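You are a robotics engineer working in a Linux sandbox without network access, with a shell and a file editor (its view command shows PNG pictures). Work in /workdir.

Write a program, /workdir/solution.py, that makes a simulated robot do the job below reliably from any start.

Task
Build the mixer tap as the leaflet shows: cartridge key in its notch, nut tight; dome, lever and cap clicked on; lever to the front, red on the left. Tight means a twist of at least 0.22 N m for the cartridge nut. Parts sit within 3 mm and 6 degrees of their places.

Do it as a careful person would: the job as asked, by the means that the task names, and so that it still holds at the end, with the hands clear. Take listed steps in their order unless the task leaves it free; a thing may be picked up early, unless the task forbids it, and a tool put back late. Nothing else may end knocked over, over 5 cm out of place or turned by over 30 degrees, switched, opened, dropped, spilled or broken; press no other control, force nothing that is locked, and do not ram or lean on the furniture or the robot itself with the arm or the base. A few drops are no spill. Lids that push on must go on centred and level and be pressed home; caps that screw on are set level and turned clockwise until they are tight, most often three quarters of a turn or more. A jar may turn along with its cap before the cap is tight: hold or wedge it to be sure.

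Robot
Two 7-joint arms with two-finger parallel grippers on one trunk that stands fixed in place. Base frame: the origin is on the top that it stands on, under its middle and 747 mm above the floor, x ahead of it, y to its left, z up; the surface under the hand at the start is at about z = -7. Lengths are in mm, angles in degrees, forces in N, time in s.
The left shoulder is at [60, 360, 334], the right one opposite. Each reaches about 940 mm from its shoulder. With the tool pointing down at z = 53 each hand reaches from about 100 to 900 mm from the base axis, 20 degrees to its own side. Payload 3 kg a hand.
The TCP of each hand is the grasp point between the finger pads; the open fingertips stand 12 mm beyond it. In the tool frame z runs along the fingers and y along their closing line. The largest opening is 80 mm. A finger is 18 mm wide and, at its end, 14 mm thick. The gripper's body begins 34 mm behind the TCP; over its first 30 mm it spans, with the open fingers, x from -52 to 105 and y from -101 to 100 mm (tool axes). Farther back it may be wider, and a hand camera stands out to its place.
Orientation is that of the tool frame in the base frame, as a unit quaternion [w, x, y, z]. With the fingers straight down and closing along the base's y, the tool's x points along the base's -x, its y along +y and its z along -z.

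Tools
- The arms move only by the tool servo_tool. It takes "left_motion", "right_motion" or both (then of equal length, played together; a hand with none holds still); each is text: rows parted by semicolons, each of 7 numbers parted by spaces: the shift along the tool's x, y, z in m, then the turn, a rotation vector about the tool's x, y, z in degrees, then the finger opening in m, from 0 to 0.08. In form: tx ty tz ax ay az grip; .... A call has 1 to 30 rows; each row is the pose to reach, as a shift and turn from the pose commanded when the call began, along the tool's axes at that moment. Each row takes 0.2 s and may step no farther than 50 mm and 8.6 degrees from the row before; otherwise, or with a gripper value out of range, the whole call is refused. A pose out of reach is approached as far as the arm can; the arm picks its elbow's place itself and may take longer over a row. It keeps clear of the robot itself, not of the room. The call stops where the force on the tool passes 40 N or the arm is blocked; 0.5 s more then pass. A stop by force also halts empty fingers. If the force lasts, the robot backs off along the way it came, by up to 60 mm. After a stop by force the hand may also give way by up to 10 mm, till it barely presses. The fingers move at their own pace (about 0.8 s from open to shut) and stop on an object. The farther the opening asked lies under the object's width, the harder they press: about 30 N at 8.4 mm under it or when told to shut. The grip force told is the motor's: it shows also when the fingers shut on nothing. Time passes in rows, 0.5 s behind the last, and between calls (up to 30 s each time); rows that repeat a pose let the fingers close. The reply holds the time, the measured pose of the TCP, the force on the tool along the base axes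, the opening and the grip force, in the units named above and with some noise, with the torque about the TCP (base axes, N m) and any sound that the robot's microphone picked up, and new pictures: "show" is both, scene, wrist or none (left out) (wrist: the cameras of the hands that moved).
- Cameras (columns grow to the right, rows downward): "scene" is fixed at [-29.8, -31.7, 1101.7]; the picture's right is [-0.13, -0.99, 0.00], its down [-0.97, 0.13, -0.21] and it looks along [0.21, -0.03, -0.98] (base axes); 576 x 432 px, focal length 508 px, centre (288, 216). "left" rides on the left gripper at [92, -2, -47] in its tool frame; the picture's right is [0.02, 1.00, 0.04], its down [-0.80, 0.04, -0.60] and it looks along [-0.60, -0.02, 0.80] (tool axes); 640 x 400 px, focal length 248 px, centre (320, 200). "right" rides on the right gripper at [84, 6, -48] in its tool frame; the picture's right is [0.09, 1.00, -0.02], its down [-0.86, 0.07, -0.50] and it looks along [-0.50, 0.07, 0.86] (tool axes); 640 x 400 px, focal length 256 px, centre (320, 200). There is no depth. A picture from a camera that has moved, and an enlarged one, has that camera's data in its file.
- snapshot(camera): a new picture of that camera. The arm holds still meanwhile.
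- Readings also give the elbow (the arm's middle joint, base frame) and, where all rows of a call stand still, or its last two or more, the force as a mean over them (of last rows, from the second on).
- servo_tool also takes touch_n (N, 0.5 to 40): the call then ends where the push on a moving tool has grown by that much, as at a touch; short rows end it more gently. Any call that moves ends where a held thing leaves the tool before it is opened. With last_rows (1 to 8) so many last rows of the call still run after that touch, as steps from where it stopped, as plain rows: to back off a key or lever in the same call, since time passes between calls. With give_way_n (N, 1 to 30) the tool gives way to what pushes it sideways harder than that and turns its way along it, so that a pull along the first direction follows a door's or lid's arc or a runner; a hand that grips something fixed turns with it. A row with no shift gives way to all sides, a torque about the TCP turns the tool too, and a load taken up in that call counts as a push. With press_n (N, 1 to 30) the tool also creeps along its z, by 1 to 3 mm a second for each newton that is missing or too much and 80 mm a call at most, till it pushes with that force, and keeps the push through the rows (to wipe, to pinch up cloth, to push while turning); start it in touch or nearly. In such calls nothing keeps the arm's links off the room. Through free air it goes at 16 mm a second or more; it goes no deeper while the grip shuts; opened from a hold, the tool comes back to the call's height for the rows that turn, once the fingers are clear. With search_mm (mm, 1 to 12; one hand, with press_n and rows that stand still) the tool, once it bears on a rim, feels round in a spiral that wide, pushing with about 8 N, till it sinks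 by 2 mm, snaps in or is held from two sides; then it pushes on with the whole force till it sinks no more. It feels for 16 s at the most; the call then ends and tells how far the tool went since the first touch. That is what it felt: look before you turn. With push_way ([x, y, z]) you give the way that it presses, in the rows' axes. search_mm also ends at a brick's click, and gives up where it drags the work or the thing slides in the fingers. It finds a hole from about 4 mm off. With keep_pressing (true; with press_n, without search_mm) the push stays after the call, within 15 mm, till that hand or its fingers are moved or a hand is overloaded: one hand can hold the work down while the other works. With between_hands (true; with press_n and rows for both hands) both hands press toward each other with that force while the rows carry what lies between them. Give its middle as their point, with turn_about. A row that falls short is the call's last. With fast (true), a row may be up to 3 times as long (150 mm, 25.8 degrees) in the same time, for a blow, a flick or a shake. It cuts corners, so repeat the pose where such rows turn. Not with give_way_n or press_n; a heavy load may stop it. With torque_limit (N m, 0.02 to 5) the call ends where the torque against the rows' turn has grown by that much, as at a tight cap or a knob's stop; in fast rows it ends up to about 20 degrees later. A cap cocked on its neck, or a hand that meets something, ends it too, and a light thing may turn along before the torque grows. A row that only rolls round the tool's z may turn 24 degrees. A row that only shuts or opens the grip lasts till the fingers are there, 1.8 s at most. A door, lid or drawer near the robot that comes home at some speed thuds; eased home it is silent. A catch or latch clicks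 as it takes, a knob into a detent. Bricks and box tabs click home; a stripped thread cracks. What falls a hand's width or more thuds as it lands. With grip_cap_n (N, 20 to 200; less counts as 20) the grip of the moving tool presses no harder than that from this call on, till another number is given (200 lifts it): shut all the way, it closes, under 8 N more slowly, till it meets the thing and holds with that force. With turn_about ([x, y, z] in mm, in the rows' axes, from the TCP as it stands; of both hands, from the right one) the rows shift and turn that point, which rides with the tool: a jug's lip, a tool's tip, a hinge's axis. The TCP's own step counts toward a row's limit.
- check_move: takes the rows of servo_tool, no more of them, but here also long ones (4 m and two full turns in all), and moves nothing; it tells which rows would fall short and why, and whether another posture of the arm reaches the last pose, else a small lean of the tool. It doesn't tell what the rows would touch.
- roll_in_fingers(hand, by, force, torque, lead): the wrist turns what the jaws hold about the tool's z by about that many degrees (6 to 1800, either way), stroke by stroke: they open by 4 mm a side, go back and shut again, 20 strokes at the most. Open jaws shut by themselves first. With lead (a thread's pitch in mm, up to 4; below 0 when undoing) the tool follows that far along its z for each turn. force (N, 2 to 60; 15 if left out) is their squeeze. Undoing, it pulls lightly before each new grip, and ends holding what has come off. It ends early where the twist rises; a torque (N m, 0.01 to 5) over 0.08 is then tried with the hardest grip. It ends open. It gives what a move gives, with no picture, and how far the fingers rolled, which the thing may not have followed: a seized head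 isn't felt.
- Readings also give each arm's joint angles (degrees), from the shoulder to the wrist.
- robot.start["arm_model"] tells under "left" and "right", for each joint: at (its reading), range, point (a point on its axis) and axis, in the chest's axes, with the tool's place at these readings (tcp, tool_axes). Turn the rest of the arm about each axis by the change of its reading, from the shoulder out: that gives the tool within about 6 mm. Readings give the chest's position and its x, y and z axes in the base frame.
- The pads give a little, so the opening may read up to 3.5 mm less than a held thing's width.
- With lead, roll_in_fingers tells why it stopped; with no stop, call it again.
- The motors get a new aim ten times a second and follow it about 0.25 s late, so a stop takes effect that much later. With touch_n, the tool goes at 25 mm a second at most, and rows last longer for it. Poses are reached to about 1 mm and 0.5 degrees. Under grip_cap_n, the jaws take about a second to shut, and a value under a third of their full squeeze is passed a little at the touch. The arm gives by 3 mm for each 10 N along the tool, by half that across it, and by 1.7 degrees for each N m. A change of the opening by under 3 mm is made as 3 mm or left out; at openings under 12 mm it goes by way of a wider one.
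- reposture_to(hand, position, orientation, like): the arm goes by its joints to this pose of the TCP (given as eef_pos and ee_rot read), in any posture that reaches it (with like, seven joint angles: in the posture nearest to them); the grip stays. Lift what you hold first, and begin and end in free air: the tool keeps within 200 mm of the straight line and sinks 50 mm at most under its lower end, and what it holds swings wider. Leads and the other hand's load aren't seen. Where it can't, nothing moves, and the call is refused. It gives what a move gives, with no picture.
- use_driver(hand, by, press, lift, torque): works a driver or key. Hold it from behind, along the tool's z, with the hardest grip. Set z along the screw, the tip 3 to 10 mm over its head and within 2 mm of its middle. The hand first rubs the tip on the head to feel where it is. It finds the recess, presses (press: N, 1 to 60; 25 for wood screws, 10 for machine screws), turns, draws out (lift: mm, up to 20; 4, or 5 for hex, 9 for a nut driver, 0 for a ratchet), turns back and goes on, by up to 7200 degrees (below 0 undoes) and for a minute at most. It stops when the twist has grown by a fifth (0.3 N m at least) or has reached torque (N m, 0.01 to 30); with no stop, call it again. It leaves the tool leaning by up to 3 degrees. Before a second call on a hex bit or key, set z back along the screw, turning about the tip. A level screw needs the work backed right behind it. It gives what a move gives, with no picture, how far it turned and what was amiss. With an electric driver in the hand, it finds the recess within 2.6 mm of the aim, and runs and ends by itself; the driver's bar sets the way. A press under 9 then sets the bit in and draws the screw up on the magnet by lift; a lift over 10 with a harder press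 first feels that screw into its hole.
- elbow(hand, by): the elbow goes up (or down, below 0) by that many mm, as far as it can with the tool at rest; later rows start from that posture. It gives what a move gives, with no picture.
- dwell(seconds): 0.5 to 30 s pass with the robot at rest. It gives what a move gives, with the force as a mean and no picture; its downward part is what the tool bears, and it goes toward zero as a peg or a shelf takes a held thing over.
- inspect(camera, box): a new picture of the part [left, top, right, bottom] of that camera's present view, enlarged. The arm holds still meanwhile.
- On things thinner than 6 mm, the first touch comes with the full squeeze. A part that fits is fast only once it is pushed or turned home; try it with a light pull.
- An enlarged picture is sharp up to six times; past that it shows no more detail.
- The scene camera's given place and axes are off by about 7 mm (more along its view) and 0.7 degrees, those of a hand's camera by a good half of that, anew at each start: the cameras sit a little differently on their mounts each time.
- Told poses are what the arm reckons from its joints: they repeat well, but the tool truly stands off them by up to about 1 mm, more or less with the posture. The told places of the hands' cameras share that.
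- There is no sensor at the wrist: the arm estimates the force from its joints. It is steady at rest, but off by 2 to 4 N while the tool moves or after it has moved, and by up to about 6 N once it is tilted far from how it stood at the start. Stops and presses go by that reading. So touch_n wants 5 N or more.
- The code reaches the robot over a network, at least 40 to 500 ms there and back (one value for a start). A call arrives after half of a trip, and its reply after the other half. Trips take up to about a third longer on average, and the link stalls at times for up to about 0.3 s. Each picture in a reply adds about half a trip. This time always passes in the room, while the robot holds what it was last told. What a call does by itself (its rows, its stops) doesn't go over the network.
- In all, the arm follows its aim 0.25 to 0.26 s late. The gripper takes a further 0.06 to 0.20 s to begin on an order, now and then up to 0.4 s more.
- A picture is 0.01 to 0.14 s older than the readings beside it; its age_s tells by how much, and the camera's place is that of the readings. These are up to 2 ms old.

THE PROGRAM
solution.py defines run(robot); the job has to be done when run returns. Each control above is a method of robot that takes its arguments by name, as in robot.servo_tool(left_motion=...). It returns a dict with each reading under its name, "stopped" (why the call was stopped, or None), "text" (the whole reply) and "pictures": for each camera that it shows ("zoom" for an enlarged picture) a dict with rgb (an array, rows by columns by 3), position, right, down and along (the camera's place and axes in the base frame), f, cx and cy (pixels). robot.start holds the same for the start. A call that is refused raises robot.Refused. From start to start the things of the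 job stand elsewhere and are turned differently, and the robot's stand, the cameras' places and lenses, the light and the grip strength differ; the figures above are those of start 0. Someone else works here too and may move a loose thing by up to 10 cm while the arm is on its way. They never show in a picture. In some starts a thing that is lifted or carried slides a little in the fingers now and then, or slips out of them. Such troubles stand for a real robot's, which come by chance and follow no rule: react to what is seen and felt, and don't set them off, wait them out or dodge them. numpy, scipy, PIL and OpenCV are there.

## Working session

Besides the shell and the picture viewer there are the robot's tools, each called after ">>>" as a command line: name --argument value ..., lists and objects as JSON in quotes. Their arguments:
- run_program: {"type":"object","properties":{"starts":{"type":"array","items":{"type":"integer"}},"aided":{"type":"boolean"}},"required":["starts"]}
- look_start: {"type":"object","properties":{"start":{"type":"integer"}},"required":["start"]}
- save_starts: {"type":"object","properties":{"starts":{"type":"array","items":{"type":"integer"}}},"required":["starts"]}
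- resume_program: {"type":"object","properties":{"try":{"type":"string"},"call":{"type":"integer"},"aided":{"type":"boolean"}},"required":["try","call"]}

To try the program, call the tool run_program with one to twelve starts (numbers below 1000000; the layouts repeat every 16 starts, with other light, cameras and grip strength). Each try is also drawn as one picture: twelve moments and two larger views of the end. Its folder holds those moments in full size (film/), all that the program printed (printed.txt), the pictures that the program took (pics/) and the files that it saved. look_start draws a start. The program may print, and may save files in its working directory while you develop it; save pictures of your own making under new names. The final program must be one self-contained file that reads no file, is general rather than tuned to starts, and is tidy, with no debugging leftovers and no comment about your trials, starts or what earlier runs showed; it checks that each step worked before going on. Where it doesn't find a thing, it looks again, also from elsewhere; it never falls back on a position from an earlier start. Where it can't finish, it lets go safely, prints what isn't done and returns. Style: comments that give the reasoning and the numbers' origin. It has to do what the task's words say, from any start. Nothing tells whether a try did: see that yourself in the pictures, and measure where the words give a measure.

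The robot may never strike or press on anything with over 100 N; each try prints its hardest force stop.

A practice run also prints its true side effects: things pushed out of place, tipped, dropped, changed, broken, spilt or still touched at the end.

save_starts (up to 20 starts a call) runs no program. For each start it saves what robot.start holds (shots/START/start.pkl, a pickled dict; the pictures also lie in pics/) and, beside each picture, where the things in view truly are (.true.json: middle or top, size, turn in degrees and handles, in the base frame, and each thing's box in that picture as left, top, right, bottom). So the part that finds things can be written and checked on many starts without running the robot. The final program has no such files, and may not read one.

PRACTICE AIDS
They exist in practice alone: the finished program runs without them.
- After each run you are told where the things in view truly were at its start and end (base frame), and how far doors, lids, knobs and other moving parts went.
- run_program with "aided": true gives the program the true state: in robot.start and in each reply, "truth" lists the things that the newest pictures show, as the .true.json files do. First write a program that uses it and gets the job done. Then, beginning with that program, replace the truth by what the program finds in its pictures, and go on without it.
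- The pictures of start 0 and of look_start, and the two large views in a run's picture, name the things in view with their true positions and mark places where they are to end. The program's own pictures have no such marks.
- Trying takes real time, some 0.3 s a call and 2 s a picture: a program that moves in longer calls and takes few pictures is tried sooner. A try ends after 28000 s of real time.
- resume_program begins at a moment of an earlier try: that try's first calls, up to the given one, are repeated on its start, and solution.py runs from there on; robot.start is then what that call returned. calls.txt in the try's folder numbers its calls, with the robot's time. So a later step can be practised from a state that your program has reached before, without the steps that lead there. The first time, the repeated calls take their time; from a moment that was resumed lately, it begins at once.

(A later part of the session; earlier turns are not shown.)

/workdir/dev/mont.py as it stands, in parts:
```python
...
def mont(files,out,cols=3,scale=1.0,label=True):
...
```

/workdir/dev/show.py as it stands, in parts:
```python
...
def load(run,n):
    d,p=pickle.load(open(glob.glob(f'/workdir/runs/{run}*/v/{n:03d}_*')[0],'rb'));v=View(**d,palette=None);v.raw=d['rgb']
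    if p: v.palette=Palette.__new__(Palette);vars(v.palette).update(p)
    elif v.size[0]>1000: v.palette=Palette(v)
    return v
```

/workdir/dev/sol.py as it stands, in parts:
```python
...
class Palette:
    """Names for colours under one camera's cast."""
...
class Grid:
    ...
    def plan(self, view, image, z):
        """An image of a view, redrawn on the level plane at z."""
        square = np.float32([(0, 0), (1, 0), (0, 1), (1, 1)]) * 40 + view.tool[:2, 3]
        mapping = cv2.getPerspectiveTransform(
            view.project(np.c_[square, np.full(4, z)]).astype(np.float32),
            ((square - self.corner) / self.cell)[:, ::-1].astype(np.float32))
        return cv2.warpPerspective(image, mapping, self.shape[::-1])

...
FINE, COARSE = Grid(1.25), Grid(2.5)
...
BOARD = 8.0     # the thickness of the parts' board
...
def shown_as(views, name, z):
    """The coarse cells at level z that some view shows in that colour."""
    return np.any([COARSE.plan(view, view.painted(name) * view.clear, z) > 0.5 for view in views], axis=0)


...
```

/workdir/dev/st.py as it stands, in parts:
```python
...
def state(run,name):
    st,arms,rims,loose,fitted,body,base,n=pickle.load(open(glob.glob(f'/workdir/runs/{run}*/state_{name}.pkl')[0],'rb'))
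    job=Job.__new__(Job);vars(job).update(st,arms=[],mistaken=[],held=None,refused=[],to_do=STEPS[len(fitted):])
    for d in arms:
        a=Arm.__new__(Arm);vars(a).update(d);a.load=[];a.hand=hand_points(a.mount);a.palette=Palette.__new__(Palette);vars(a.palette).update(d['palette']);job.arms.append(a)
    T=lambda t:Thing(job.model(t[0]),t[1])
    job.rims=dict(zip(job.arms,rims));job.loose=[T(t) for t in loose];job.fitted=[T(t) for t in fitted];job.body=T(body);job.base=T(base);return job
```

```bash
cd /workdir && sed -n 1,340p src/7_job.py
```

```text
# --------------------------------------------------------------------------------------------
# The job
# --------------------------------------------------------------------------------------------

@dataclass
class Step:
    """One of the leaflet's steps. Heights are those of the part's origin over the body's rim;
    they follow from the shapes, stacked as the leaflet shows."""
    kind: str
    name: str
    tips: float   # where the fingertips go, from the part's origin
    width: float  # the part's width there
    entry: float  # the height at which its close fit begins
    seat: float   # the height at which it is home
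    short: float  # how far over the seat it comes to rest on its thread or catch
    slack: float  # from how far over the seat it can safely be pressed or screwed home
    push: float   # the force with which it is slid on; seals and close fits drag by up to 12 N
    span: float   # the opening at which the fingertips can press on its top
    facing: float = None  # where its x points, counted from the tap's back; None if it is round
    clicks: bool = False
    frame: np.ndarray = None  # for a grip other than the usual: what stands in for the origin

    @property
    def by_limb(self):
        return self.frame is not None and self.frame[0, 3] > 0


# The fingertips stay 1.2 mm over a ring's lower face, lest they catch its stand as well. The
# spout's and the lever's overhang needs the whole length of the pads.
STEPS = [
    Step('ring', 'lower glide ring', -5.0, 51.4, 6.2, -53.5, 0.0, 55, 18, 44),
    Step('spout', 'spout', -22.0, 51.3, 35.5, -17.8, 0.0, 30, 18, 44, facing=180),
    Step('ring', 'upper glide ring', -5.0, 51.4, 6.2, -11.4, 0.0, 12, 18, 44),
    Step('cartridge', 'cartridge', 1.5, 22.8, 33.8, 3.0, 0.0, 4, 22, 0, facing=0),
    Step('nut', 'cartridge nut', -14.0, 46.6, 19.8, 7.1, 4.9, 8, 10, 27),
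    Step('stop', 'heat stop ring', -6.6, 32.6, 23.6, 14.7, 0.0, 6, 18, 25),
    Step('dome', 'dome', -19.5, 53.2, 34.4, 16.6, 1.5, 4.5, 10, 28, clicks=True),
    Step('lever', 'lever', -22.0, 45.4, 60.1, 45.8, 1.5, 4.5, 10, 16, facing=180, clicks=True),
    Step('cap', 'red and blue cap', -7.5, 17.6, 58.8, 53.2, 1.5, 4, 10, 0, facing=90, clicks=True),
]
# Where their hubs are hemmed in, the spout can be moved by its tube and the lever by its handle.
SPARE_GRIPS = dict(spout=dict(frame=shift(48), tips=-23.0, width=20.9),
                   lever=dict(frame=shift(44), tips=-13.0, width=22.7))
# Grips on parts that lie on their side or upside down. They leave room for the other hand.
SIDE_GRIPS = dict(
    spout=dict(frame=shift(80, 0, 3) @ turn(y=-24) @ turn(90), tips=-12.0, width=20.9),
    cartridge=dict(frame=shift(z=-22) @ turn(y=90) @ turn(90), tips=-12.0, width=34.6),
    lever=dict(frame=shift(62, 0, -0.7) @ turn(y=-10) @ turn(90), tips=-9.5, width=6.4),
    cap=dict(frame=shift(z=-17) @ turn(y=90) @ turn(90)))
FOOT_GRIPS = {kind: dict(frame=shift(z=-shape.height)) for kind, shape in SHAPES.items()}
FOOT_GRIPS['cap']['tips'] = -5.5
MEETING = (380, 0, 330)  # where a part changes hands: over the tap and short of the leaflet

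PLAY = 9.0    # how much wider than a part the fingers open
HOVER = 60.0  # how far over its grip a part is looked at
GIVE = 0.45   # mm for each N by which the aim has to lie beyond what the tool pushes on
CLOSE = 1.8   # a part this near to a height has got there: arm and pictures err by under 1 mm
CLICK = 32.0  # catches take up to 25 N, and the force reading may be some 4 N off


@dataclass
class Plan(Way):
    step: Step
    thing: Thing
    grip: np.ndarray  # the hand's pose in the part's frame
    goal: np.ndarray  # the part's pose on the tap; None if the grip only serves to move it

    @property
    def begun(self):
        return apart(self.arm.pose, self.poses[0]) < 16


class Job(Bench):
    def __init__(self, robot):
        super().__init__(robot)
        self.troubles = (Trouble, robot.Refused)
        self.to_do = list(STEPS)
        self.held = None    # the plan for the part in hand
        self.fast = False   # whether the last part on the tap has clicked or come tight
        self.stale = False  # whether the last survey may no longer hold

    def build(self):
        self.persist(self.prepare)
        while self.to_do:
            chore = dict(spout=self.make_room, stop=self.centre_spout).get(self.to_do[0].kind)
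            if chore:
                try:
                    self.persist(chore, tries=3)
                except self.troubles as trouble:
                    print(f'Going on, though {trouble}')
            self.persist(self.fit, self.to_do[0])
            self.to_do.pop(0)

    def persist(self, action, *arguments, tries=8):
        for tries_left in reversed(range(tries)):
            try:
                return action(*arguments)
            except self.troubles as trouble:
                self.stale = True
                self.unlucky += [self.chosen] if self.chosen else []
                self.free_hands()
                if not tries_left:
                    raise
                print(f'Trying again: {trouble}')

    def prepare(self):
        self.rims = {}
        self.go_aloft()
        for arm in self.arms:
            arm.calibrate()
        views = self.overviews()
        self.survey(views, [])
        for arm in self.arms:
            self.measure_tap(arm)
        self.survey(views, [step.kind for step in STEPS])  # now that the kit's scale is known
        self.stale = False

    def find(self, step):
        """The loose parts that would do for a step."""
        wanted = [other.kind for other in self.to_do]
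        # Unless both rings are seen, one may be on the tap already, hidden from the camera.
        needed = wanted.count(step.kind) if self.pending else 1
        for _ in LOOKOUTS:
            if self.stale or [thing.kind for thing in self.loose].count(step.kind) < needed:
                self.go_aloft()
                self.survey(self.overviews(), wanted, step.kind)
                self.stale = False
        things = [thing for thing in self.loose if thing.kind == step.kind]
        if len(things) < needed:
            raise Trouble(f'the {step.name} is not in sight')
        return things

    def make_room(self):
        """Moves parts away that would be hard to get at under the spout and the lever."""
        def cost(also):
            try:
                return self.easiest(self.plans(step, thing, also), step.name).cost
            except Trouble:
                return np.inf

        for count, step in enumerate(self.to_do):
            for thing in self.find(step):
                then = cost([self.seated(other) for other in self.to_do[:count]])
                if then > 40 and then >= cost([]) + 20:
                    self.take(step, [thing])
                    self.set_down()

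    def fit(self, step):
        """One try at a step, from wherever the last try has left it."""
        on_tap = self.pending and self.gauge(step)
        if not on_tap or self.askew(step):
            self.take(step, [self.pending] if on_tap else self.find(step))
            for _ in range(2):
                if self.held.goal is None:
                    self.take(step, [self.set_down()])
            self.put()
            on_tap = self.gauge(step)
        for efforts in range(4):
            if not on_tap or self.askew(step):
                raise Trouble(f'the {step.name} does not sit on the tap as it should')
            if self.is_home(step, efforts):
                self.fitted[-1] = self.seated(step)
                return
            self.fast = self.screw(step) if step.kind == 'nut' else self.press(step)
            on_tap = self.gauge(step)
        raise Trouble(f'the {step.name} does not go home')

    @property
    def pending(self):
        """The part of the present step, once it has been let go over the tap."""
        return self.fitted[-1] if len(self.fitted) + len(self.to_do) > len(STEPS) else None

    def seated(self, step):
        """A step's part in its seat. The tap's back is square to the long side of its base; the
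        cartridge goes by the notch itself."""
        back = heading((self.body if step.kind == 'cartridge' else self.base).pose[:3, 0])
        position = raised(self.body.pose, self.scale * step.seat)[:3, 3]
        return Thing(self.model(step.kind), posed(position, back + (step.facing or 0)))

    # ---- Choosing a grip

    def over(self, step):
        """How far over its seat a part hangs well clear of the tap."""
        seated = self.seated(step)
        return self.top() + 18 + seated.model.height - seated.pose[2, 3]

    def short(self, step, grip):
        """How far over its seat a part is let go. The palm has to stay off the body's rim."""
        palm = apply(grip, [(x, 0, -34) for x in (-22, 22)])[:, 2].min()
        return max(4 - palm - self.scale * step.seat, step.short)

    def grips_for(self, step, thing, fingers, fine=False):
        """Sets of grips that differ by their yaw alone, each with its cost. The hand may tilt
        about the closing line, and beside an obstacle it may use just one half of its pads."""
        frame = np.eye(4) if step.frame is None else placed(step.frame, self.scale * step.frame[:3, 3])
        if lean(thing.pose @ frame) > 90:
            frame = frame @ turn(180)
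        if step.by_limb or abs(thing.roll) == 90:
            yaws = (0, 180)
        elif step.kind == 'spout':  # at these the pads' grooves hold it against its overhang
            yaws = range(0, 360, 45)
        else:  # among these are the ones at which the fingers pass close along the tap's base
            along = heading((inverse(thing.pose @ frame) @ self.base.pose)[:3, 0])
            yaws = along + np.arange(0, 360, 5 if fine else 15)
        spots = [(0, 0, 0), (4, 0, 9), (-4, 0, 9)] + fine * [(8, 0, 7), (-8, 0, 7)]
        for tilt, spot in itertools.product(range(-30, 61, 5 if fine else 10), spots):
            tilted = DOWN @ turn(y=tilt) @ inverse(shift(*spot))
            height = self.scale * step.tips - apply(tilted, fingers)[:, 2].min()
            yield (abs(tilt) + 5 * (tilt != 0) + 6 * abs(spot[0]),
                   {yaw: frame @ shift(z=height) @ turn(z=yaw) @ tilted for yaw in yaws})

    def plans(self, step, thing, also=(), fine=False):
        """The ways to take a part, and to fit it with the same grip where that can be done.
        The fine search is for a part that is hemmed in, and only serves to get it out."""
        if thing.roll:
            step = replace(step, **(FOOT_GRIPS if thing.roll == 180 else SIDE_GRIPS)[step.kind])
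        fingers, usual = finger_points(self.scale * step.width + PLAY), step.frame is None
        core = replace(thing, model=self.model(step.kind, round_only=True))
        at_part = (self.terrain([], [thing], [core, *also]) if step.by_limb
                   else self.terrain([thing], [], also))
        at_tap = self.terrain([self.body, *self.fitted, *also], [thing], also)
        goal, over = self.seated(step).pose, self.over(step)
        rim = apply(shift(*thing.core[:2, 3]), around(thing.model.radius, thing.top(step.width), 8))
        for arm, (toll, grips) in itertools.product(self.arms, self.grips_for(step, thing, fingers, fine)):
            ends = {yaw: raised(goal @ grip, self.short(step, grip)) for yaw, grip in grips.items()
                    if lean(grip @ DOWN) < 35 and usual and not fine}
            end_costs = {yaw: effort(arm, end, fingers, at_tap, over) for yaw, end in ends.items()}
            twists = {yaw: arm.twist(end) for yaw, end in ends.items()}
            for yaw, grip in grips.items():
                start = thing.pose @ grip
                poses, twist = [raised(start, z) for z in (HOVER, 0, 110)], arm.twist(start)
                cost = effort(arm, start, fingers, at_tap if thing in self.fitted else at_part, 110)
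                if cost == np.inf:
                    continue
                cost += 60 * at_part.hides((poses[0] @ arm.mount)[:3, 3], rim).mean()
                cost += toll + 0.02 * (gap(arm.pose, start) + abs(twist - arm.twist(arm.pose)))
                yield Plan(cost + 60, arm, poses, step, thing, grip, None)
                blind = step.kind == 'cartridge' and abs(wrap(yaw)) < 70  # its neck hides the key
                if ends and not blind:
                    end = min(grips if step.facing is None else [yaw],
                              key=lambda other: end_costs[other] + 0.01 * abs(twists[other] - twist))
                    yield Plan(cost + end_costs[end], arm, [*poses, raised(ends[end], over), ends[end]],
                               step, thing, grip, goal @ turn(z=end - yaw))
        if step.kind in SPARE_GRIPS and usual:
            for plan in self.plans(replace(step, **SPARE_GRIPS[step.kind]), thing, also, fine):
                yield replace(plan, cost=plan.cost + 40)

    def choose(self, step, things, reluctance=0):
        """The easiest plan. Those for which a hand has to move first cost that much more."""
        def search(fine):
            plans = [plan for thing in things for plan in self.plans(step, thing, fine=fine)]
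            for plan in plans:
                plan.cost += 0 if plan.begun else reluctance
            return self.easiest(plans, step.name)

        with contextlib.suppress(Trouble):
            return search(fine=False)
        return search(fine=True)

    # ---- Taking a part, and setting it down

    def approach(self, step, things):
        """Brings a hand over a part and measures it. The closer look may call for another
        grip, and then for another look."""
        self.freshen()
        plan = self.choose(step, things)
        for reluctance in (10, 40, 200, 200):
            arm, thing = plan.arm, plan.thing
            arm.opening = WIDE
            self.travel(arm, plan.poses[0])
            if not self.locate(arm.look(*thing.ball(20 if thing.suspect else 8)), thing):
                self.mistaken.append(thing)
                raise Trouble(f'the {step.name} is not where it was seen')
            plan = self.choose(step, [thing], reluctance)
            if plan.begun:
                return plan
        raise Trouble(f'no steady way to take the {step.name}')

    def take(self, step, things):
        plan = self.approach(step, things)
        arm, thing, start = plan.arm, plan.thing, plan.poses[1]
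        up = (np.eye(4) if thing.roll else thing.pose)[:3, 2]
        self.close_in(plan, min(thing.top() + TIP + 7 - start[2, 3], HOVER - 5) * up)
        arm.move(shift(*20 * up) @ arm.pose, pace=4)  # off its stand
        if not self.grips(plan):
            arm.go(start, pace=3, touch_n=6)
            raise Trouble(f'the {step.name} slipped')
        if self.pending:
            self.fitted.pop()
        self.loose = [other for other in self.loose if other is not thing]
        self.hold(plan)
        if thing.roll:
            self.hand_over(step)

    def close_in(self, plan, offset):
        """Feels its way to the planned grip from that far off it, and shuts the fingers."""
        step, arm, pose = plan.step, plan.arm, plan.thing.pose @ plan.grip
        arm.set_opening(self.scale * step.width + PLAY)
        arm.move(shift(*offset) @ pose, pace=5, touch_n=8)
        if arm.go(pose, pace=3, touch_n=8) and apart(arm.pose, pose) > 4:
            raise Trouble(f'the fingers met something on their way to the {step.name}')
        arm.set_opening(0)
        plan.grip = inverse(plan.thing.pose) @ arm.pose
        if not self.grips(plan):
            raise Trouble(f'the {step.name} is not between the fingers')

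    def hold(self, plan):
        self.held = plan
        plan.arm.load, plan.arm.clicked = [apply(inverse(plan.grip), plan.thing.model.hull)], False

    def grips(self, plan):
        """Whether the opening is the part's width, less what the pads give."""
        return -4 < plan.arm.width - self.scale * plan.step.width < 1.5

    def check_hold(self, plan):
        """Measures how a part sits in the fingers: they centre it, but it may slide or pivot
        between them. Returns how far it has moved."""
        arm, thing, before = plan.arm, plan.thing, inverse(plan.grip)
        if not self.grips(plan):
            raise Trouble(f'the {plan.step.name} slipped')
        thing.pose = arm.pose @ before
        view = arm.look(*thing.ball(10, core=True))
        centred = shift(y=-before[1, 3]) @ before
        guesses = [arm.pose @ turn(y=tip) @ centred for tip in range(-30, 31, 3)]
        pose, share = match([view], thing.model, guesses, (7, 0.8, 8), (4, 0.5, 4, 1, 8, 2),
                            keep=6, axes=arm.pose[:3, :3])
        if share < SEEN:
            raise Trouble(f'the {plan.step.name} does not sit well in the fingers')
        thing.pose, plan.grip = pose, inverse(pose) @ arm.pose
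        return apart(before, inverse(plan.grip))

    def resting_places(self, plan):
        """Ways to set the held part down on the bare top, where either hand will get at it."""
        arm, thing = plan.arm, plan.thing
        terrain = self.terrain(also=[self.seated(step) for step in self.to_do])
        fingers, room = finger_points(WIDE), distance_from(terrain.heights > self.table)
        for x, y, yaw in itertools.product(range(250, 500, 40), range(-440, 441, 40), range(0, 360, 45)):
            pose = posed((x, y, self.table), yaw) @ resting(thing.model, thing.roll)
            free = room[COARSE.index(apply(pose, thing.model.hull))].min()
            if free > 25:
```

```bash
cd /workdir && sed -n 341,660p src/7_job.py
```

```text
                end = pose @ plan.grip
                cost = effort(arm, end, fingers, terrain, 110) + max(110 - free, 0)
                cost += 0.03 * (gap(arm.pose, end) + abs(y) + abs(arm.twist(end) - arm.twist(arm.pose)))
                yield Way(cost, arm, [raised(end, 45), end])

    def set_down(self):
        """Sets the held part down on a free spot, and returns it."""
        plan, arm = self.held, self.held.arm
        over, end = self.easiest(self.resting_places(plan), 'table').poses
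        self.travel(arm, over)
        now = replace(plan)
        with contextlib.suppress(Trouble):  # it has to go down however it sits in the fingers
            self.check_hold(now)
        # Where it has pivoted, the hand levels it as far as it can without meeting the top.
        level = end @ inverse(plan.grip) @ now.grip
        ends = [blend(level, end, part) for part in np.linspace(0, 1, 5)]
        end = max(ends, key=lambda pose: min(apply(pose, arm.hand)[:, 2].min(), self.table + 5))
        plan.grip = now.grip @ inverse(level) @ end
        arm.move(raised(end, 40), pace=8)
        arm.push(raised(end, -6), 8, pace=2.5)
        self.let_go(self.loose)
        return plan.thing

    def let_go(self, things):
        """Opens and lifts the hand; its part now counts among those things."""
        plan, arm = self.held, self.held.arm
        plan.thing.pose = arm.pose @ inverse(plan.grip)
        things.append(plan.thing)
        self.held, arm.load = None, []
        arm.set_opening(max(arm.width, self.scale * plan.step.width) + PLAY)
        top = self.top() if things is self.fitted else plan.thing.top()
        arm.go(raised(arm.aim, top + 30 - arm.aim[2, 3]), pace=8)
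        self.fast = arm.clicked and plan.step.clicks

    def free_hands(self):
        """After a trouble: sets down what is held, and opens and lifts the hands."""
        if self.held:
            plan, arm = self.held, self.held.arm
            arm.set_opening(0)  # fingers that have lost their part may not have shut yet
            at_tap = gap(arm.pose, self.body.pose) < 20
            holds_tap = at_tap and not self.grips(plan) and arm.pose[2, 3] < self.top() + TIP
            for _ in range(3):
                if self.held and arm.width > 3 and not holds_tap:
                    with contextlib.suppress(*self.troubles):
                        self.set_down()
            if self.held and self.grips(plan):  # rather than drop it, it is lowered where it is
                arm.push(raised(arm.aim, self.table + TIP - arm.aim[2, 3]), 8, pace=4)
            if self.held:  # what was lost over the tap may well have fallen into place
                self.let_go(self.fitted if at_tap else [])
        for arm in self.arms:
            if arm.pose[2, 3] < (self.top() if self.body else 0) + 15:
                arm.set_opening(max(arm.opening, arm.width + PLAY * (arm.opening == 0)))
                arm.go(raised(arm.aim, 45), pace=8)
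            if arm.flipped:
                arm.untangle()

    # ---- Turning a fallen part the right way up

    def hand_over(self, step):
        """Holds a part that had fallen over with its top toward the other hand, which takes it."""
        given, giver = self.held, self.held.arm
        taker = next(arm for arm in self.arms if arm is not giver)

        def cost(pose):  # leaning inward by a right angle takes some 80 degrees off the twist
            hand = pose @ given.grip
            return (100 * giver.sign * pose[1, 2] + 40 * giver.strain(hand) ** 4
                    + abs(giver.twist(hand) - 40) * (given.thing.roll == 180))

        lifted = min((placed(turn(z=yaw) @ given.thing.pose, MEETING) for yaw in range(0, 360, 5)),
                     key=cost)
        shown = placed(turn(-90 * giver.sign * (given.thing.roll == 180)) @ lifted, MEETING)
        facing = posed(MEETING, heading(shown[:3, 2]) - 90 * taker.sign)
        homes = {taker: facing @ shift(y=260 * taker.sign) @ DOWN, giver: lifted @ given.grip}
        for arm in (giver, taker):
            self.travel(arm, homes[arm])
        try:
            giver.move(shown @ given.grip)
            taker.opening = WIDE
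            taker.move(facing @ turn(-90 * taker.sign) @ shift(z=140) @ DOWN, pace=10)
            self.take_over(step, taker)
        finally:
            empty = giver if self.held.arm is taker else taker
            empty.set_opening(empty.opening or empty.width + PLAY)
            for arm in (empty, self.held.arm):
                arm.go(arm.aim @ shift(z=-70 if arm is giver else gap(arm.aim, shown) - 200), pace=10)
            for arm, home in homes.items():
                arm.go(home, pace=15)

    def take_over(self, step, arm):
        """Takes the part that the other hand holds out."""
        def measure(pivots, margin):
            view = arm.look(*thing.ball(margin, core=True))
            guesses = [giver.pose @ turn(y=pivot) @ inverse(given.grip) for pivot in pivots]
            thing.pose, share = match([view], thing.model, guesses, (7, 7, 7), [5] * 6, 1.4, 8)
            if share < 0.4:  # the other hand's fingers hide some of it
                raise Trouble(f'the {step.name} does not show in the {giver.side} hand')
            given.grip = inverse(thing.pose) @ giver.pose

        def room(points, grip):
            way_in = np.vstack([apply(raised(grip, z), points) for z in range(0, 121, 15)])
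            return min(in_the_way.query(way_in, distance_upper_bound=25)[0].min(), 25)

        given, giver = self.held, self.held.arm
        thing = Thing(self.model(step.kind), giver.pose @ inverse(given.grip), suspect=True)
        measure(range(-60, 61, 4), 40)
        theirs = np.vstack([giver.hand, finger_points(giver.width), finger_points(giver.width + PLAY)])
        in_the_way = cKDTree(np.vstack([apply(given.grip @ shift(z=-z), theirs) for z in (0, 30, 60)]
                                       + [thing.model.hull[len(thing.model.rims):]]))
        fingers, plans = finger_points(self.scale * step.width + PLAY), []
        for toll, grips in self.grips_for(step, thing, fingers):
            for grip in grips.values():
                roll = abs(rotation_vector(inverse(arm.aim) @ thing.pose @ grip)[2])
                if toll < 24 and roll < 135 and (clear := room(arm.hand, grip)) > 10:
                    cost = toll + 0.05 * roll - clear - 3 * min(room(fingers, grip), 8)
                    plans.append(Plan(cost, arm, [], step, thing, grip, None))
        if not plans:
            raise Trouble(f'the hands have no room to pass the {step.name} on')
        plan = min(plans, key=lambda plan: plan.cost)
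        arm.move(thing.pose @ shift(z=140) @ plan.grip, pace=10)
        arm.move(thing.pose @ shift(z=HOVER) @ plan.grip, pace=5, touch_n=8)
        measure([0], 12)
        self.close_in(plan, 40 * thing.pose[:3, 2])
        giver.load = []
        self.hold(plan)

    # ---- Fitting it

    def over_seat(self, height):
        """The hand's pose when the part that it holds is that far over its seat."""
        plan = self.held
        return self.trued(plan.arm, raised(plan.goal @ plan.grip, height))

    def put(self):
        """Carries the held part over the tap, starts it gently, and slides it on. It is never
        forced: where it sticks, it is lifted and measured again."""
        plan, step, arm = self.held, self.held.step, self.held.arm
        if plan.goal is None:
            raise Trouble(f'no grip on the {step.name} serves to fit it')
        over, started = self.over(step), self.scale * (step.entry - step.seat) - 4
        self.travel(arm, self.over_seat(over))
        for more in (0, 4, 8):
            for _ in range(3):
                if self.check_hold(plan) < 2.5:
                    break
                arm.move(self.over_seat(over), pace=5, touch_n=8)
            arm.move(self.over_seat(over - 10), pace=4, touch_n=8)
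            short = self.short(step, plan.grip)
            if self.lower(started, 10 + more) and self.lower(short, step.push + more, short == step.short):
                self.let_go(self.fitted)
                return
            arm.move(self.over_seat(over), pace=3)
        raise Trouble(f'the {step.name} does not go on')

    def lower(self, height, force, bearing=True):
        """Lowers the held part to a height over its seat, and bears on it there. Where it
        catches on an edge it is jiggled, a little wider each time. Returns whether it got there."""
        plan, arm = self.held, self.held.arm
        goal, caught, sizes = self.over_seat(height), np.inf, []
        while True:
            arm.push(raised(goal, -GIVE * force * bearing), force)
            if not self.grips(plan):
                raise Trouble(f'the {plan.step.name} slipped')
            left = arm.pose[2, 3] - goal[2, 3]
            if left < caught - 2.5:  # this is another edge
                caught, sizes = left, [0.8, 1.4, 2.0]
            if left < CLOSE or not sizes:
                return left < CLOSE
            self.jiggle(sizes.pop(0))

    def jiggle(self, size):
        """Circles the held part and turns it to and fro, under a push of 6 N."""
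        arm = self.held.arm
        axis, poses = (arm.aim @ inverse(self.held.grip))[:3, 3], []
        for angle in np.linspace(0, 4 * np.pi, 25):
            radius = size * min(angle, 4 * np.pi - angle, 2) / 2
            poses.append(shift(*axis + (radius * np.cos(angle), radius * np.sin(angle), -6 * GIVE))
                         @ turn(z=4 * size * np.sin(angle / 2)) @ shift(*-axis) @ arm.aim)
        arm.servo(poses)

    # ---- Getting it home

    def over_tap(self, z, opening, yaw=None):
        """Brings a hand upright over the tap, turned about as asked, from where it can go down
        to z. Returns its arm, and its pose down there."""
        self.freshen()
        terrain, fingers = self.terrain([self.body, *self.fitted]), finger_points(opening)
        lift, ways = self.top() + 30 - z, []
        for arm, more in itertools.product(self.arms, range(-180, 180, 15)):
            upright = turn(z=more + (hand_yaw(arm.pose) if yaw is None else yaw)) @ DOWN
            pose = self.trued(arm, placed(upright, (*self.body.pose[:2, 3], z)))
            cost = effort(arm, pose, fingers, terrain, lift) + 0.05 * abs(more)
            ways.append(Way(cost + 0.02 * gap(arm.pose, pose), arm, [raised(pose, lift), pose]))
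        way = self.easiest(ways, 'tap')
        way.arm.opening = opening
        self.travel(way.arm, way.poses[0])
        return way.arm, way.poses[1]

    def gauge(self, step):
        """Measures the pending part on the tap. Returns whether it was seen there."""
        seated, others = self.seated(step), [self.body, *self.fitted[:-1]]
        core = self.model(step.kind, screens=others, round_only=True)
        highest = max(other.top() for other in others) + core.height + 5 - seated.pose[2, 3]
        fits, yaw = [], None
        for margin in (14, 25):
            arm, _ = self.over_tap(self.top() + 30, WIDE, yaw)
            view, yaw = arm.look(*seated.ball(margin, core=True)), hand_yaw(arm.pose) + 80
            view.moved(arm.pose @ inverse(self.trued(arm, arm.pose)))
            near = [raised(seated.pose, z) for z in (0, 4, 8)]
            fits.append((*match([view], core, near, (0.8, 0.8, 2.4), (0.5, 0.5, 3, 2, 2, 0)), view))
            if fits[-1][1] < 0.6:
                far = [raised(seated.pose, z) @ turn(x, y) for z in np.arange(0, highest, 8)
                       for x in range(-21, 22, 7) for y in range(-21, 22, 7)]
                fits.append((*match([view], core, far, (6, 6, 4), (4, 4, 4, 5, 5, 0), 1.5, 8), view))
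            if fits[-1][1] > 0.6:
                break
        pose, share, view = max(fits, key=lambda fit: fit[1])
        if share < SEEN or pose[2, 3] < seated.pose[2, 3] - 3.5:  # that is the part below it
            return False
        if step.kind in ('lever', 'cap'):  # the cartridge only goes down with its key in the notch
            model = self.model(step.kind, screens=others)
            right, best = (best_turn([view], model, turned(pose, span)) for span in (20, 180))
            pose = best[0] if best[1] > right[1] + 0.15 else right[0]  # a near tie tells nothing
            pose, _ = refine([view], model, pose, (0.5, 0.5, 1, 1, 1, 20))
        self.pending.pose = pose
        return True

    def excess(self, step):
        """How far over its seat the pending part was seen."""
        return self.pending.pose[2, 3] - self.seated(step).pose[2, 3]

    def askew(self, step):
        """Whether the pending part has to come off again."""
        pose, seat = self.pending.pose, self.seated(step).pose
        if self.fast or (step.kind == 'ring' and self.excess(step) < step.slack):
            return False
        turned = abs(wrap(heading(pose[:3, 0]) - heading(seat[:3, 0])))
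        return (self.excess(step) > step.slack or gap(pose, seat) > 3 or lean(pose) > 8
                or (step.facing is not None and turned > (4 if step.kind == 'cap' else 8)))

    def is_home(self, step, efforts):
        excess = self.excess(step)
        if self.fast or step.kind == 'nut':
            return self.fast and excess < 3
        if step.clicks:  # a click that wasn't heard has to be seen, after a second press
            return excess < CLOSE and efforts > 1
        if step is STEPS[0]:  # the spout pushes this ring on
            return excess < 25
        return excess < (3 if efforts > 1 else CLOSE)

    def press(self, step):
        """Presses on the pending part with the fingertips. Returns whether it clicked."""
        pose, force = self.pending.pose, CLICK if step.clicks else step.push + 4
        yaw = heading(pose[:3, 2]) + 90 if lean(pose) > 4 else None  # a finger on the higher side
        arm, touch = self.over_tap(self.pending.top(step.span) + TIP, self.scale * step.span, yaw)
        over, palm = arm.aim, touch[2, 3] + 30 - self.body.pose[2, 3]
        arm.clicked = False
        arm.go(raised(touch, 4), pace=4, touch_n=8)
        arm.push(raised(touch, -min(self.excess(step) + GIVE * force + 1, palm)), force)
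        arm.move(over, pace=12)
        return arm.clicked

    def screw(self, step):
        """Screws the nut down. Returns whether it held against 0.4 N m, twice running: that is
        well over the 0.22 asked for, yet under what the pads can pass on."""
        z = self.pending.pose[2, 3] + self.scale * step.tips + TIP
        arm, grip = self.over_tap(z, self.scale * step.width + PLAY)
        arm.move(grip, pace=5, touch_n=10)
        if self.fast:  # tight though not down, so it is cocked on its thread
            arm.roll(-400, lead=-1.5)
        tight = False
        for _ in range(6):  # the thread has about four turns of 1.5 mm
            tight = arm.roll(600, lead=1.5, torque=0.4) and arm.reply['fingers rolled'] < 20
            if tight:
                break
        arm.move(raised(arm.aim, self.top() + 30 - arm.aim[2, 3]), pace=12)
        return tight

    def centre_spout(self):
        """The nut may drag the spout round by a few degrees. Fingers that shut on the place
        where its tube belongs swing it back."""
        spout, step = self.fitted[1], replace(STEPS[1], frame=shift(72), tips=-12.0, width=20.9)
        terrain, fingers, ways = self.terrain(without=[spout]), finger_points(WIDE), []
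        for arm, (toll, grips) in itertools.product(self.arms, self.grips_for(step, spout, fingers)):
            for grip in grips.values():
                pose = self.trued(arm, spout.pose @ grip)
                cost = toll + effort(arm, pose, fingers, terrain, HOVER) + 0.02 * gap(arm.pose, pose)
                ways.append(Plan(cost, arm, [raised(pose, HOVER), pose], step, spout, grip, None))
        plan = self.easiest(ways, 'spout')
        arm, (over, pose) = plan.arm, plan.poses
        arm.opening = WIDE
        self.travel(arm, over)
        arm.move(pose, pace=5, touch_n=8)
        arm.set_opening(45)
        for opening in range(41, 12, -4):  # by small steps, so as not to fling it
            arm.set_opening(opening)
        if not self.grips(plan):
            raise Trouble('the spout does not point to the front')
        arm.set_opening(WIDE)
        arm.move(over, pace=12)


def run(robot):
    job = Job(robot)
    try:
        job.build()
        print('The tap is built.')
    except job.troubles as trouble:
        print(f'Giving up: {trouble}')
        print('Not done:', ', '.join(step.name for step in job.to_do))
    for arm in job.arms:
        with contextlib.suppress(*job.troubles):
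            job.park(arm)
```

```bash
cd /workdir && sed -n 296,335p src/4_survey.py; for f in dev/t_seek.py dev/t_ly.py dev/st.py dev/rec.py dev/guard.py dev/build.py dev/x2.py dev/sum.sh dev/l.sh dev/vs.py; do echo "=== $f"; cat $f; done
```

```text
    the box on one side, the camera on its strut on the other, and the wrist."""
    strut = between((25, 0, -93), apply(mount, (0, 0, -13)))
    return np.vstack([box_points((-22, 22), (-101, 101), (-100, -34), 9),
                      box_points((-52, -22), (-17, 17), (-83, -43), 8),
                      apply(mount, box_points((-14, 14), (-14, 14), (-27, 0), 8)),
                      strut + (0, 6, 6), strut + (0, -6, 6),
                      *(around(radius, z, 24) for radius, z in
                        ((46, -105), (60, -150), (65, -210), (65, -270)))])


class Terrain:
    """The heights of everything that a hand has to keep clear of."""

    def __init__(self, layers, floor):
        self.heights = np.max(layers, axis=0, initial=floor).astype(np.float32)
        self.grown = {}

    def overlap(self, points, margin):
        """How deep points lie in what stands within a margin round them."""
        if margin not in self.grown:
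            self.grown[margin] = cv2.dilate(self.heights, COARSE.disc(margin))
        return float(np.max(self.grown[margin][COARSE.index(points)] - points[:, 2]))

    def hides(self, eye, points):
        way = points[:, None] + (eye - points)[:, None] * np.linspace(0.02, 0.9, 50)[:, None]
        return np.any(self.heights[COARSE.index(way)] > way[..., 2], axis=1)

    def room(self, pose, fingers, hand):
        """The room round a hand in steps from 0, where it would collide, to 5. A step is 2.5 mm
        at the fingers and twice that at the rest of the hand, whose shape is known less well."""
        fingers, hand = apply(pose, fingers), apply(pose, hand)
        for step in range(5):
            if self.overlap(fingers, 2.5 * step) > -1 or self.overlap(hand, 5 * step) > -3 * step:
                return step
        return 5


=== dev/t_seek.py
from st import *
import sol,time
_l=sol.lying
def ly(views,kind,scale,spots,span):
    r=list(_l(views,kind,scale,spots,span));print('   ',np.round(spots[0][:2]),len(views),[round(m,2) for m,t in r]);return r
sol.lying=ly
for run,k,ns,kind in [('043_start160',7,(45,46),'lever'),('043_start171',7,(59,60),'lever'),('041_start144',1,(28,29),'spout'),('044_start20','o',(22,23),'spout'),('044_start20','o',(22,23),'nut'),('044_start23','o',(22,23),'spout'),('044_start23','o',(22,23),'nut'),('044_start20','o',(22,23),'cap'),('044_start23','o',(22,23),'cartridge')]:
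    job=state(run,k);V=[load(run,n) for n in ns];t=time.time()
    for v in V: v.palette=Palette(v)
    job.survey(V,[s.kind for s in job.to_do],kind);print(run,kind,[(t.core[:3,3].round(),t.roll) for t in job.loose if t.kind==kind],'%.0fs'%(time.time()-t))
=== dev/t_ly.py
from st import *
import time
C=[('048_start23','044_start23','o','spout',[3],(237,-133),24),('048_start23','044_start23','o','spout',[4],(237,-133),24),('048_start23','044_start23','o','spout',[7],(237,-133),12),('048_start23','044_start23','o','spout',[9],(237,-133),12),
('048_start23','044_start23','o','nut',[5],(255,-196),24),('048_start23','044_start23','o','nut',[6],(255,-196),24),
('043_start171','043_start171',7,'lever',[61],(200,-58),12),('041_start144','041_start144',1,'spout',[32],(234,-56),14),('041_start144','041_start144',1,'spout',[27],(255,-88),14),('042_start25','042_start25','dlever','lever',[17],(393,-370),12),('042_start29','042_start29','dlever','lever',[19],(300,-8),30),('042_start21','042_start21','dlever','lever',[20],(493,19),12)]
ims=[]
for run,sr,k,kind,ns,c,span in C:
    job=state(sr,k);V=[load(run,n) for n in ns];t=time.time();f=list(lying(V,kind,job.scale,(*c,job.table),span));m,th=max(f,key=lambda x:x[0])
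    print(run,kind,ns,[round(x[0],2) for x in f],'%.1fs'%(time.time()-t));ims.append(crop(V[0],*th.ball(8),[(th.model,th.pose)],320))
mont(ims,'dev/m.png',4,1)
=== dev/st.py
import sys;sys.path.insert(0,'/workdir/dev')
from show import *
def state(run,name):
    st,arms,rims,loose,fitted,body,base,n=pickle.load(open(glob.glob(f'/workdir/runs/{run}*/state_{name}.pkl')[0],'rb'))
    job=Job.__new__(Job);vars(job).update(st,arms=[],mistaken=[],held=None,refused=[],to_do=STEPS[len(fitted):])
    for d in arms:
        a=Arm.__new__(Arm);vars(a).update(d);a.load=[];a.hand=hand_points(a.mount);a.palette=Palette.__new__(Palette);vars(a.palette).update(d['palette']);job.arms.append(a)
    T=lambda t:Thing(job.model(t[0]),t[1])
    job.rims=dict(zip(job.arms,rims));job.loose=[T(t) for t in loose];job.fitted=[T(t) for t in fitted];job.body=T(body);job.base=T(base);return job
=== dev/rec.py
import pickle,os,sys
np.set_printoptions(suppress=True,precision=2,linewidth=200)
def log(*a):
    with open('log.txt','a') as f: print(*a,file=f)
def P(p): return '[%.1f %.1f %.1f|y%.1f l%.1f]'%(*p[:3,3],heading(p[:3,0]) if p[2,2]>0 else wrap(hand_yaw(p)),min(lean(p),180-lean(p)))
_n=[0];_view_of=Arm.view_of
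def view_of(self,picture,rgb=None,factor=1):
    v=_view_of(self,picture,rgb,factor);_n[0]+=1;v.n=_n[0];os.makedirs('v',exist_ok=True)
    raw=np.clip(picture['rgb'] if rgb is None else rgb,0,255).astype(np.uint8)
    who=sys._getframe(2).f_code.co_name
    pickle.dump((dict(rgb=raw,focal=v.focal,centre=v.centre+.5,camera=v.camera,tool=v.tool,opening=v.opening),self.palette and vars(self.palette)),open(f'v/{v.n:03d}_{self.side}_{who}.pkl','wb'))
    log('   view',v.n,who);return v
Arm.view_of=view_of
class Spy:
    def __init__(s,r): s.r=r;s.start=r.start;s.Refused=r.Refused;s.n=0
    def __getattr__(s,name):
        def call(**k):
            s.n+=1;r=getattr(s.r,name)(**k)
            if name not in('inspect','snapshot'):
                side=k.get('hand') or ('left' if 'left_motion' in k else 'right');rows=k.get(side+'_motion','').count(';')+1
                extra=' | '.join(l for l in r['text'].split('\n') if l and 'joints allow' not in l and not l.startswith(('left_','right_','chest','time')))
                st=''
                if side+'_eef_pos' in r: st='%s w%.1f F%s T%s q%s'%(r[side+'_eef_pos'],r[side+'_gripper_width'],np.round(r[side+'_wrist_force']).astype(int).tolist(),np.round(r[side+'_wrist_torque'],2).tolist(),np.round(r[side+'_joint angles']).astype(int).tolist())
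                log(' #%d'%s.n,name.replace('servo_tool','s'),side[0],rows,{a:b for a,b in k.items() if 'motion' not in a} or '',st.replace(', ',','),extra[:400])
            return r
        return call

def dump(job,name):
    T=lambda t:t and (t.kind,t.pose,t.roll)
    st={k:vars(job)[k] for k in('table','scale','ground','fast','stale')}
    arms=[{k:(vars(v) if k=='palette' else v) for k,v in vars(a).items() if k not in('robot','reply')} for a in job.arms]
    pickle.dump((st,arms,[job.rims.get(a) for a in job.arms],[T(t) for t in job.loose],[T(t) for t in job.fitted],T(job.body),T(job.base),job.arms[0].robot.n),open(f'state_{name}.pkl','wb'))
    log('STATE',name,'call',job.arms[0].robot.n)
def undump(robot,run,name):
    import glob
    st,arms,rims,loose,fitted,body,base,n=pickle.load(open(glob.glob(f'/workdir/runs/{run}*/state_{name}.pkl')[0],'rb'))
    job=Job.__new__(Job);vars(job).update(st,arms=[],mistaken=[],lookouts=itertools.cycle(LOOKOUTS[1:]+LOOKOUTS[:1]),held=None,refused=[],unlucky=[],chosen=None,to_do=STEPS[len(fitted):])
    if robot: robot=Spy(robot);robot.n=n;job.troubles=(Trouble,robot.Refused);r=robot.dwell(seconds=.5)
    for d in arms:
        a=Arm.__new__(Arm);vars(a).update(d);a.robot=robot;a.load=[];a.hand=hand_points(a.mount);a.clicked=False;a.palette=Palette.__new__(Palette);vars(a.palette).update(d['palette']);job.arms.append(a)
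        if robot:
            a.read(r)
            if apart(a.aim,a.pose)>2.5: a.forget_aim()
    T=lambda t:Thing(job.model(t[0]),t[1])
    job.rims=dict(zip(job.arms,rims));job.loose=[T(t) for t in loose];job.fitted=[T(t) for t in fitted];job.body=T(body);job.base=T(base);return job
def wrapm(cls,name):
    old=getattr(cls,name)
    def deco(f): setattr(cls,name,lambda self,*a,**k:f(lambda:old(self,*a,**k),self,*a,**k))
    return deco
_match=match;_sh=[]
def match(*a,**k):
    r=_match(*a,**k);_sh.append(round(r[1],2));_sh[:-6]=[];_fit[0]=r[0];return r
_fit=[None]
@wrapm(Bench,'survey')
def _(f,s,v,w,a=None):
    f()
    for t in s.loose: log('  FIND',t.kind,P(t.pose),t.roll or '')
@wrapm(Arm,'servo')
def _(f,s,*a,**k): r=f();log('      err',(s.pose-s.aim)[:3,3],rotation_vector(s.pose@inverse(s.aim)));return r
@wrapm(Bench,'measure_tap')
def _(f,s,a): f();log('TAP %.3f'%s.scale,s.rims[a].ravel(),P(s.body.pose),'back %.1f'%heading(s.base.pose[:3,0]),_sh[-1])
@wrapm(Bench,'locate')
def _(f,s,v,t): _sh.clear();p=t.pose;r=f();log('LOCATE',t.kind,'v%d'%v.n,P(p),'->',P(t.pose),max(_sh,default=0),r or 'LOST');return r
@wrapm(Bench,'easiest')
def _(f,s,w,what):
    n=len(s.refused)
    try: return f()
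    finally:
        if len(s.refused)>n: log('REFUSED',what,len(s.refused)-n)
@wrapm(Job,'approach')
def _(f,s,st,th): p=f();log('PLAN',p.arm.side,round(p.cost),P(p.thing.pose@p.grip),'rel',P(p.grip),'ASIDE' if p.goal is None else '');return p
@wrapm(Job,'check_hold')
def _(f,s,p):
    g=p.grip
    try: return f()
    finally: d=inverse(p.arm.pose)@_fit[0]@g;log('HOLD',p.step.kind,'v%d'%_n[0],d[:3,3].round(1),rotation_vector(d).round(1),_sh[-1],'w',p.arm.width)
def H(s): p=s.held;return 'H %.1f'%(((p.arm.pose@inverse(p.grip))[2,3]-s.body.pose[2,3])/s.scale)
@wrapm(Job,'lower')
def _(f,s,h,*a): r=f();p=s.held;log('LOWER',p.step.kind,r,(p.arm.pose-s.over_seat(h))[:3,3].round(1),H(s),'CLICK' if p.arm.clicked else '');return r
@wrapm(Job,'jiggle')
def _(f,s,size): p=s.held;log('JIGGLE',p.step.kind,size,H(s),(p.arm.pose-s.over_seat(0))[:2,3]);f()
@wrapm(Job,'gauge')
def _(f,s,st):
    _sh.clear();r=f();p=s.pending.pose;t=s.seated(st);log('GAUGE',t.kind,'v%d'%_n[0],r and '%s l%.1f y%.1f'%((p-t.pose)[:3,3].round(1),lean(p),wrap(heading(p[:3,0])-heading(t.pose[:3,0]))),*_sh);return r
for _name in ('press','screw'):
    @wrapm(Job,_name)
    def _(f,s,a,_name=_name): r=f();log(_name.upper(),r);return r
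@wrapm(Job,'set_down')
def _(f,s): t=f();log('SETDOWN',t.kind,P(t.pose));return t
@wrapm(Job,'fit')
def _(f,s,step):
    k=9-len(s.to_do)
    if not os.path.exists(f'state_{k}.pkl'): dump(s,k)
    f()
@wrapm(Job,'make_room')
def _(f,s):
    if not os.path.exists('state_r.pkl'): dump(s,'r')
    f()
@wrapm(Job,'free_hands')
def _(f,s): log('TROUBLE',str(sys.exc_info()[1])[:200]);f()
_lying=lying
def lying(views,kind,scale,spots,span):
    r=list(_lying(views,kind,scale,spots,span));log('LYING',kind,[v.n for v in views],np.round(spots[0][:2]),{t.roll:round(m,2) for m,t in r});return r
@wrapm(Job,'close_in')
def _(f,s,p,o):
    if s.held: log('OVER',p.arm.side,round(p.cost),'rel',P(p.grip),'giver',P(s.held.grip),_sh[-2:])
    f()
_Job_init=Job.__init__
Job.__init__=lambda s,robot:_Job_init(s,Spy(robot))

_print=print
def print(*a,**k):
    if 'file' in k or not str(a[0]).startswith('Trying'): _print(*a,**k)
@wrapm(Job,'centre_spout')
def _(f,s): f();log('CENTRED',s.chosen.arm.side,round(s.chosen.cost))
=== dev/guard.py
_run=run
def run(robot):
    import traceback
    try: _run(robot)
    except Exception as e:
        open('crash.txt','w').write(traceback.format_exc());print('CRASH',repr(e)[:200],traceback.extract_tb(e.__traceback__)[-1].lineno)
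=== dev/build.py
import glob,sys
src=''.join(open(f).read() for f in sorted(glob.glob('/workdir/src/*.py'))).rstrip()+'\n'
open('/workdir/dev/sol.py','w').write(src)
extra=''.join('\n\n'+open(f'/workdir/dev/{n}.py').read() for n in sys.argv[1:])
open('/workdir/solution.py','w').write(src+extra)
=== dev/x2.py
NAMES=dict(spout='swivel spout',cartridge='mixer cartridge',nut='cartridge nut',dome='dome cover',lever='mixer lever',cap='red and blue index cap')
def run(robot):
    job=Job(robot);job.prepare();dump(job,0);rng=np.random.default_rng(int(abs(job.body.pose[0,3])*10));r=job.arms[0].robot
    for k in (1,7,3,6,4,8):
        st=STEPS[k]
        try:
            job.take(st,[t for t in job.loose if t.kind==st.kind]);p=job.held;arm=p.arm
            ways=list(job.resting_places(p))
            for w in ways:
                part=w.poses[1]@inverse(p.grip)
                w.cost+=.3*max(abs(arm.twist(w.poses[1]))-50,0)+max(part[0,3]-380,0)+.5*max(330-gap(part,shift(*arm.shoulder)),0)
                if k in(1,7): w.cost+=60*abs(np.sin(np.radians(heading(part[:3,0])-arm.bearing(part[:3,3]))))
            over,end=job.easiest(ways,'table').poses
            job.travel(arm,raised(over,100));terr=job.terrain();pts=np.vstack([arm.hand,*arm.load])
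            ang=rng.choice([85,125]) if k in(1,7,8) else 80 if k==3 else 130
            axis=turn(z=arm.bearing(end[:3,3]))[:3,0];best=None
            for sg in (1,-1):
                poses=[placed(turn(*axis*a*sg)@end,end[:3,3]) for a in np.linspace(0,ang,10)]
                poses=[raised(q,max(terr.overlap(apply(q,pts),15)+25,60)) for q in poses]
                if arm.reaches(poses) and (best is None or poses[-1][2,3]<best[-1][2,3]): best=poses
            if best is None: raise Trouble('noswing')
            arm.move(*best);arm.set_opening(80);job.held=None;arm.load=[];log('DROP',st.kind,ang,P(best[-1]),arm.joints)
            arm.move(*[raised(q,40) for q in best[::-1]]);p.thing.pose=end@inverse(p.grip);job.loose.append(p.thing)
        except job.troubles as e: job.free_hands()
    job.go_aloft();dump(job,'o');data=[]
    for i in range(3):
        if i: job.go_aloft()
        views=job.overviews();truth={}
        for cam in('scene','left','right'):
            for t in r.snapshot(camera=cam)['truth']: truth[t['name']]=t
        zooms={k:[a.look(np.array(truth[n]['centre']),75).n for a in job.arms] for k,n in NAMES.items() if n in truth}
        data.append(([v.n for v in views],zooms,{k:truth[n] for k,n in NAMES.items() if n in truth}))
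    pickle.dump(data,open('truth.pkl','wb'))
    print({k:t['tilt'] for k,t in data[0][2].items()})
=== dev/sum.sh
#!/bin/bash
for f in /workdir/runs/$1_start*/log.txt; do echo "== $(basename $(dirname $f))"; grep -v "^ \|^LOWER\|^STATE\|^TAP" $f | grep -B${B:-1} "^TROUBLE" | grep -v "^--" | cut -c1-${W:-125} | head -n ${N:-12}; done
=== dev/l.sh
#!/bin/bash
# usage: l.sh RUN [grep -v pattern]
cat /workdir/runs/$1/log.txt | grep -v "^      err" | grep -v -E "${2:-XXXX}" | sed -E "s/; the commanded pose now.*got//; s/ .(left|right) hand.: the force on the tool changed by as much as was asked/ TOUCH/" | cut -c1-${W:-210}
=== dev/vs.py
# usage: vs.py scale run:n ...
import sys;sys.path.insert(0,'/workdir/dev')
import glob,pickle,cv2
from mont import mont
sc=float(sys.argv[1]);ims=[]
for a in sys.argv[2:]:
    run,n=a.split(':');f=glob.glob(f'/workdir/runs/{run.replace("_","_start")}/v/{int(n):03d}_*')[0];im=pickle.load(open(f,'rb'))[0]['rgb'].copy()
    if im.shape[1]>640: im=cv2.resize(im,(640,400),interpolation=cv2.INTER_AREA)
    cv2.putText(im,a+f.split('/')[-1][3:-4],(3,22),0,.8,(255,255,0),2);ims.append(im)
mont(ims,'/workdir/dev/m.png',min(len(ims),int(1300/(640*sc))),sc)
```

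```bash
cd /workdir && cat dev/show.py dev/sub.py dev/mont.py && cat > dev/t_stray.py <<'E'
from st import *
import sol
C=[('043_start160',7,(45,46),'lever'),('043_start171',7,(59,60),'lever'),('041_start144',1,(28,29),'spout'),('044_start20','o',(22,23),'spout'),('044_start23','o',(22,23),'spout')]
ims=[]
for run,k,ns,kind in C:
    job=state(run,k);V=[load(run,n) for n in ns]
    for v in V: v.palette=Palette(v)
    row=[]
    for v in V:
        row.append(np.clip(COARSE.plan(v,v.image,job.table+10),0,255).astype(np.uint8))
    m=np.dstack([255*~shown_as(V,'green',job.table),255*shown_as(V,'warm',job.table+BOARD),255*shown_as(V,'grey',job.table+10)]).astype(np.uint8)
    ims+= [r[::-1,::-1].copy() for r in row+[m]]
mont(ims,'dev/m.png',3,0.8)
E
dev/py dev/t_stray.py
```

```text
import sys,os;sys.path.insert(0,"/workdir/dev")
from sol import *;from data import *;from mont import mont
np.set_printoptions(suppress=True,precision=2,linewidth=200)
def crop(v,point,radius,fits=(),size=300,text=''):
    c=v.project(np.array(point,float));h=radius/v.pixel_size(np.array(point,float));k=size/2/h
    A=np.array([[k,0,size/2-k*c[0]],[0,k,size/2-k*c[1]]]);im=np.clip(cv2.warpAffine(getattr(v,'raw',v.image),A,(size,size),flags=cv2.INTER_CUBIC),0,255).astype(np.uint8)
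    for (m,p),col in zip(fits,[(255,0,255),(0,255,255),(255,255,0)]):
        for u in v.project(m.edges(v,p)[0]): cv2.circle(im,tuple(np.round((A@np.r_[u,1])*4).astype(int).tolist()),3,col,-1,cv2.LINE_AA,2)
    cv2.putText(im,text,(3,14),0,.45,(255,255,0));return im
def load(run,n):
    d,p=pickle.load(open(glob.glob(f'/workdir/runs/{run}*/v/{n:03d}_*')[0],'rb'));v=View(**d,palette=None);v.raw=d['rgb']
    if p: v.palette=Palette.__new__(Palette);vars(v.palette).update(p)
    elif v.size[0]>1000: v.palette=Palette(v)
    return v
def sub(p,a,b):
    import glob
    p=glob.glob('/workdir/src/'+p+'*')[0] if not p.startswith('dev/') else '/workdir/'+p
    s=open(p).read();assert s.count(a)==1,(p,a[:80],s.count(a));open(p,'w').write(s.replace(a,b))
import sys
from PIL import Image, ImageDraw
def mont(files,out,cols=3,scale=1.0,label=True):
    ims=[Image.open(f).convert('RGB') if isinstance(f,str) else Image.fromarray(f) for f in files]
    w=int(max(i.width for i in ims)*scale);h=int(max(i.height for i in ims)*scale)
    rows=(len(ims)+cols-1)//cols
    M=Image.new('RGB',(w*cols,h*rows))
    for k,i in enumerate(ims):
        i=i.resize((int(i.width*scale),int(i.height*scale)),Image.LANCZOS)
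        if label and isinstance(files[k],str): ImageDraw.Draw(i).text((3,3),'/'.join(files[k].split('/')[-2:])[-40:],fill=(255,255,0))
        M.paste(i,((k%cols)*w,(k//cols)*h))
    M.save(out)
if __name__=='__main__':
    mont(sys.argv[3:],'/workdir/dev/m.png',int(sys.argv[1]),float(sys.argv[2]))
```

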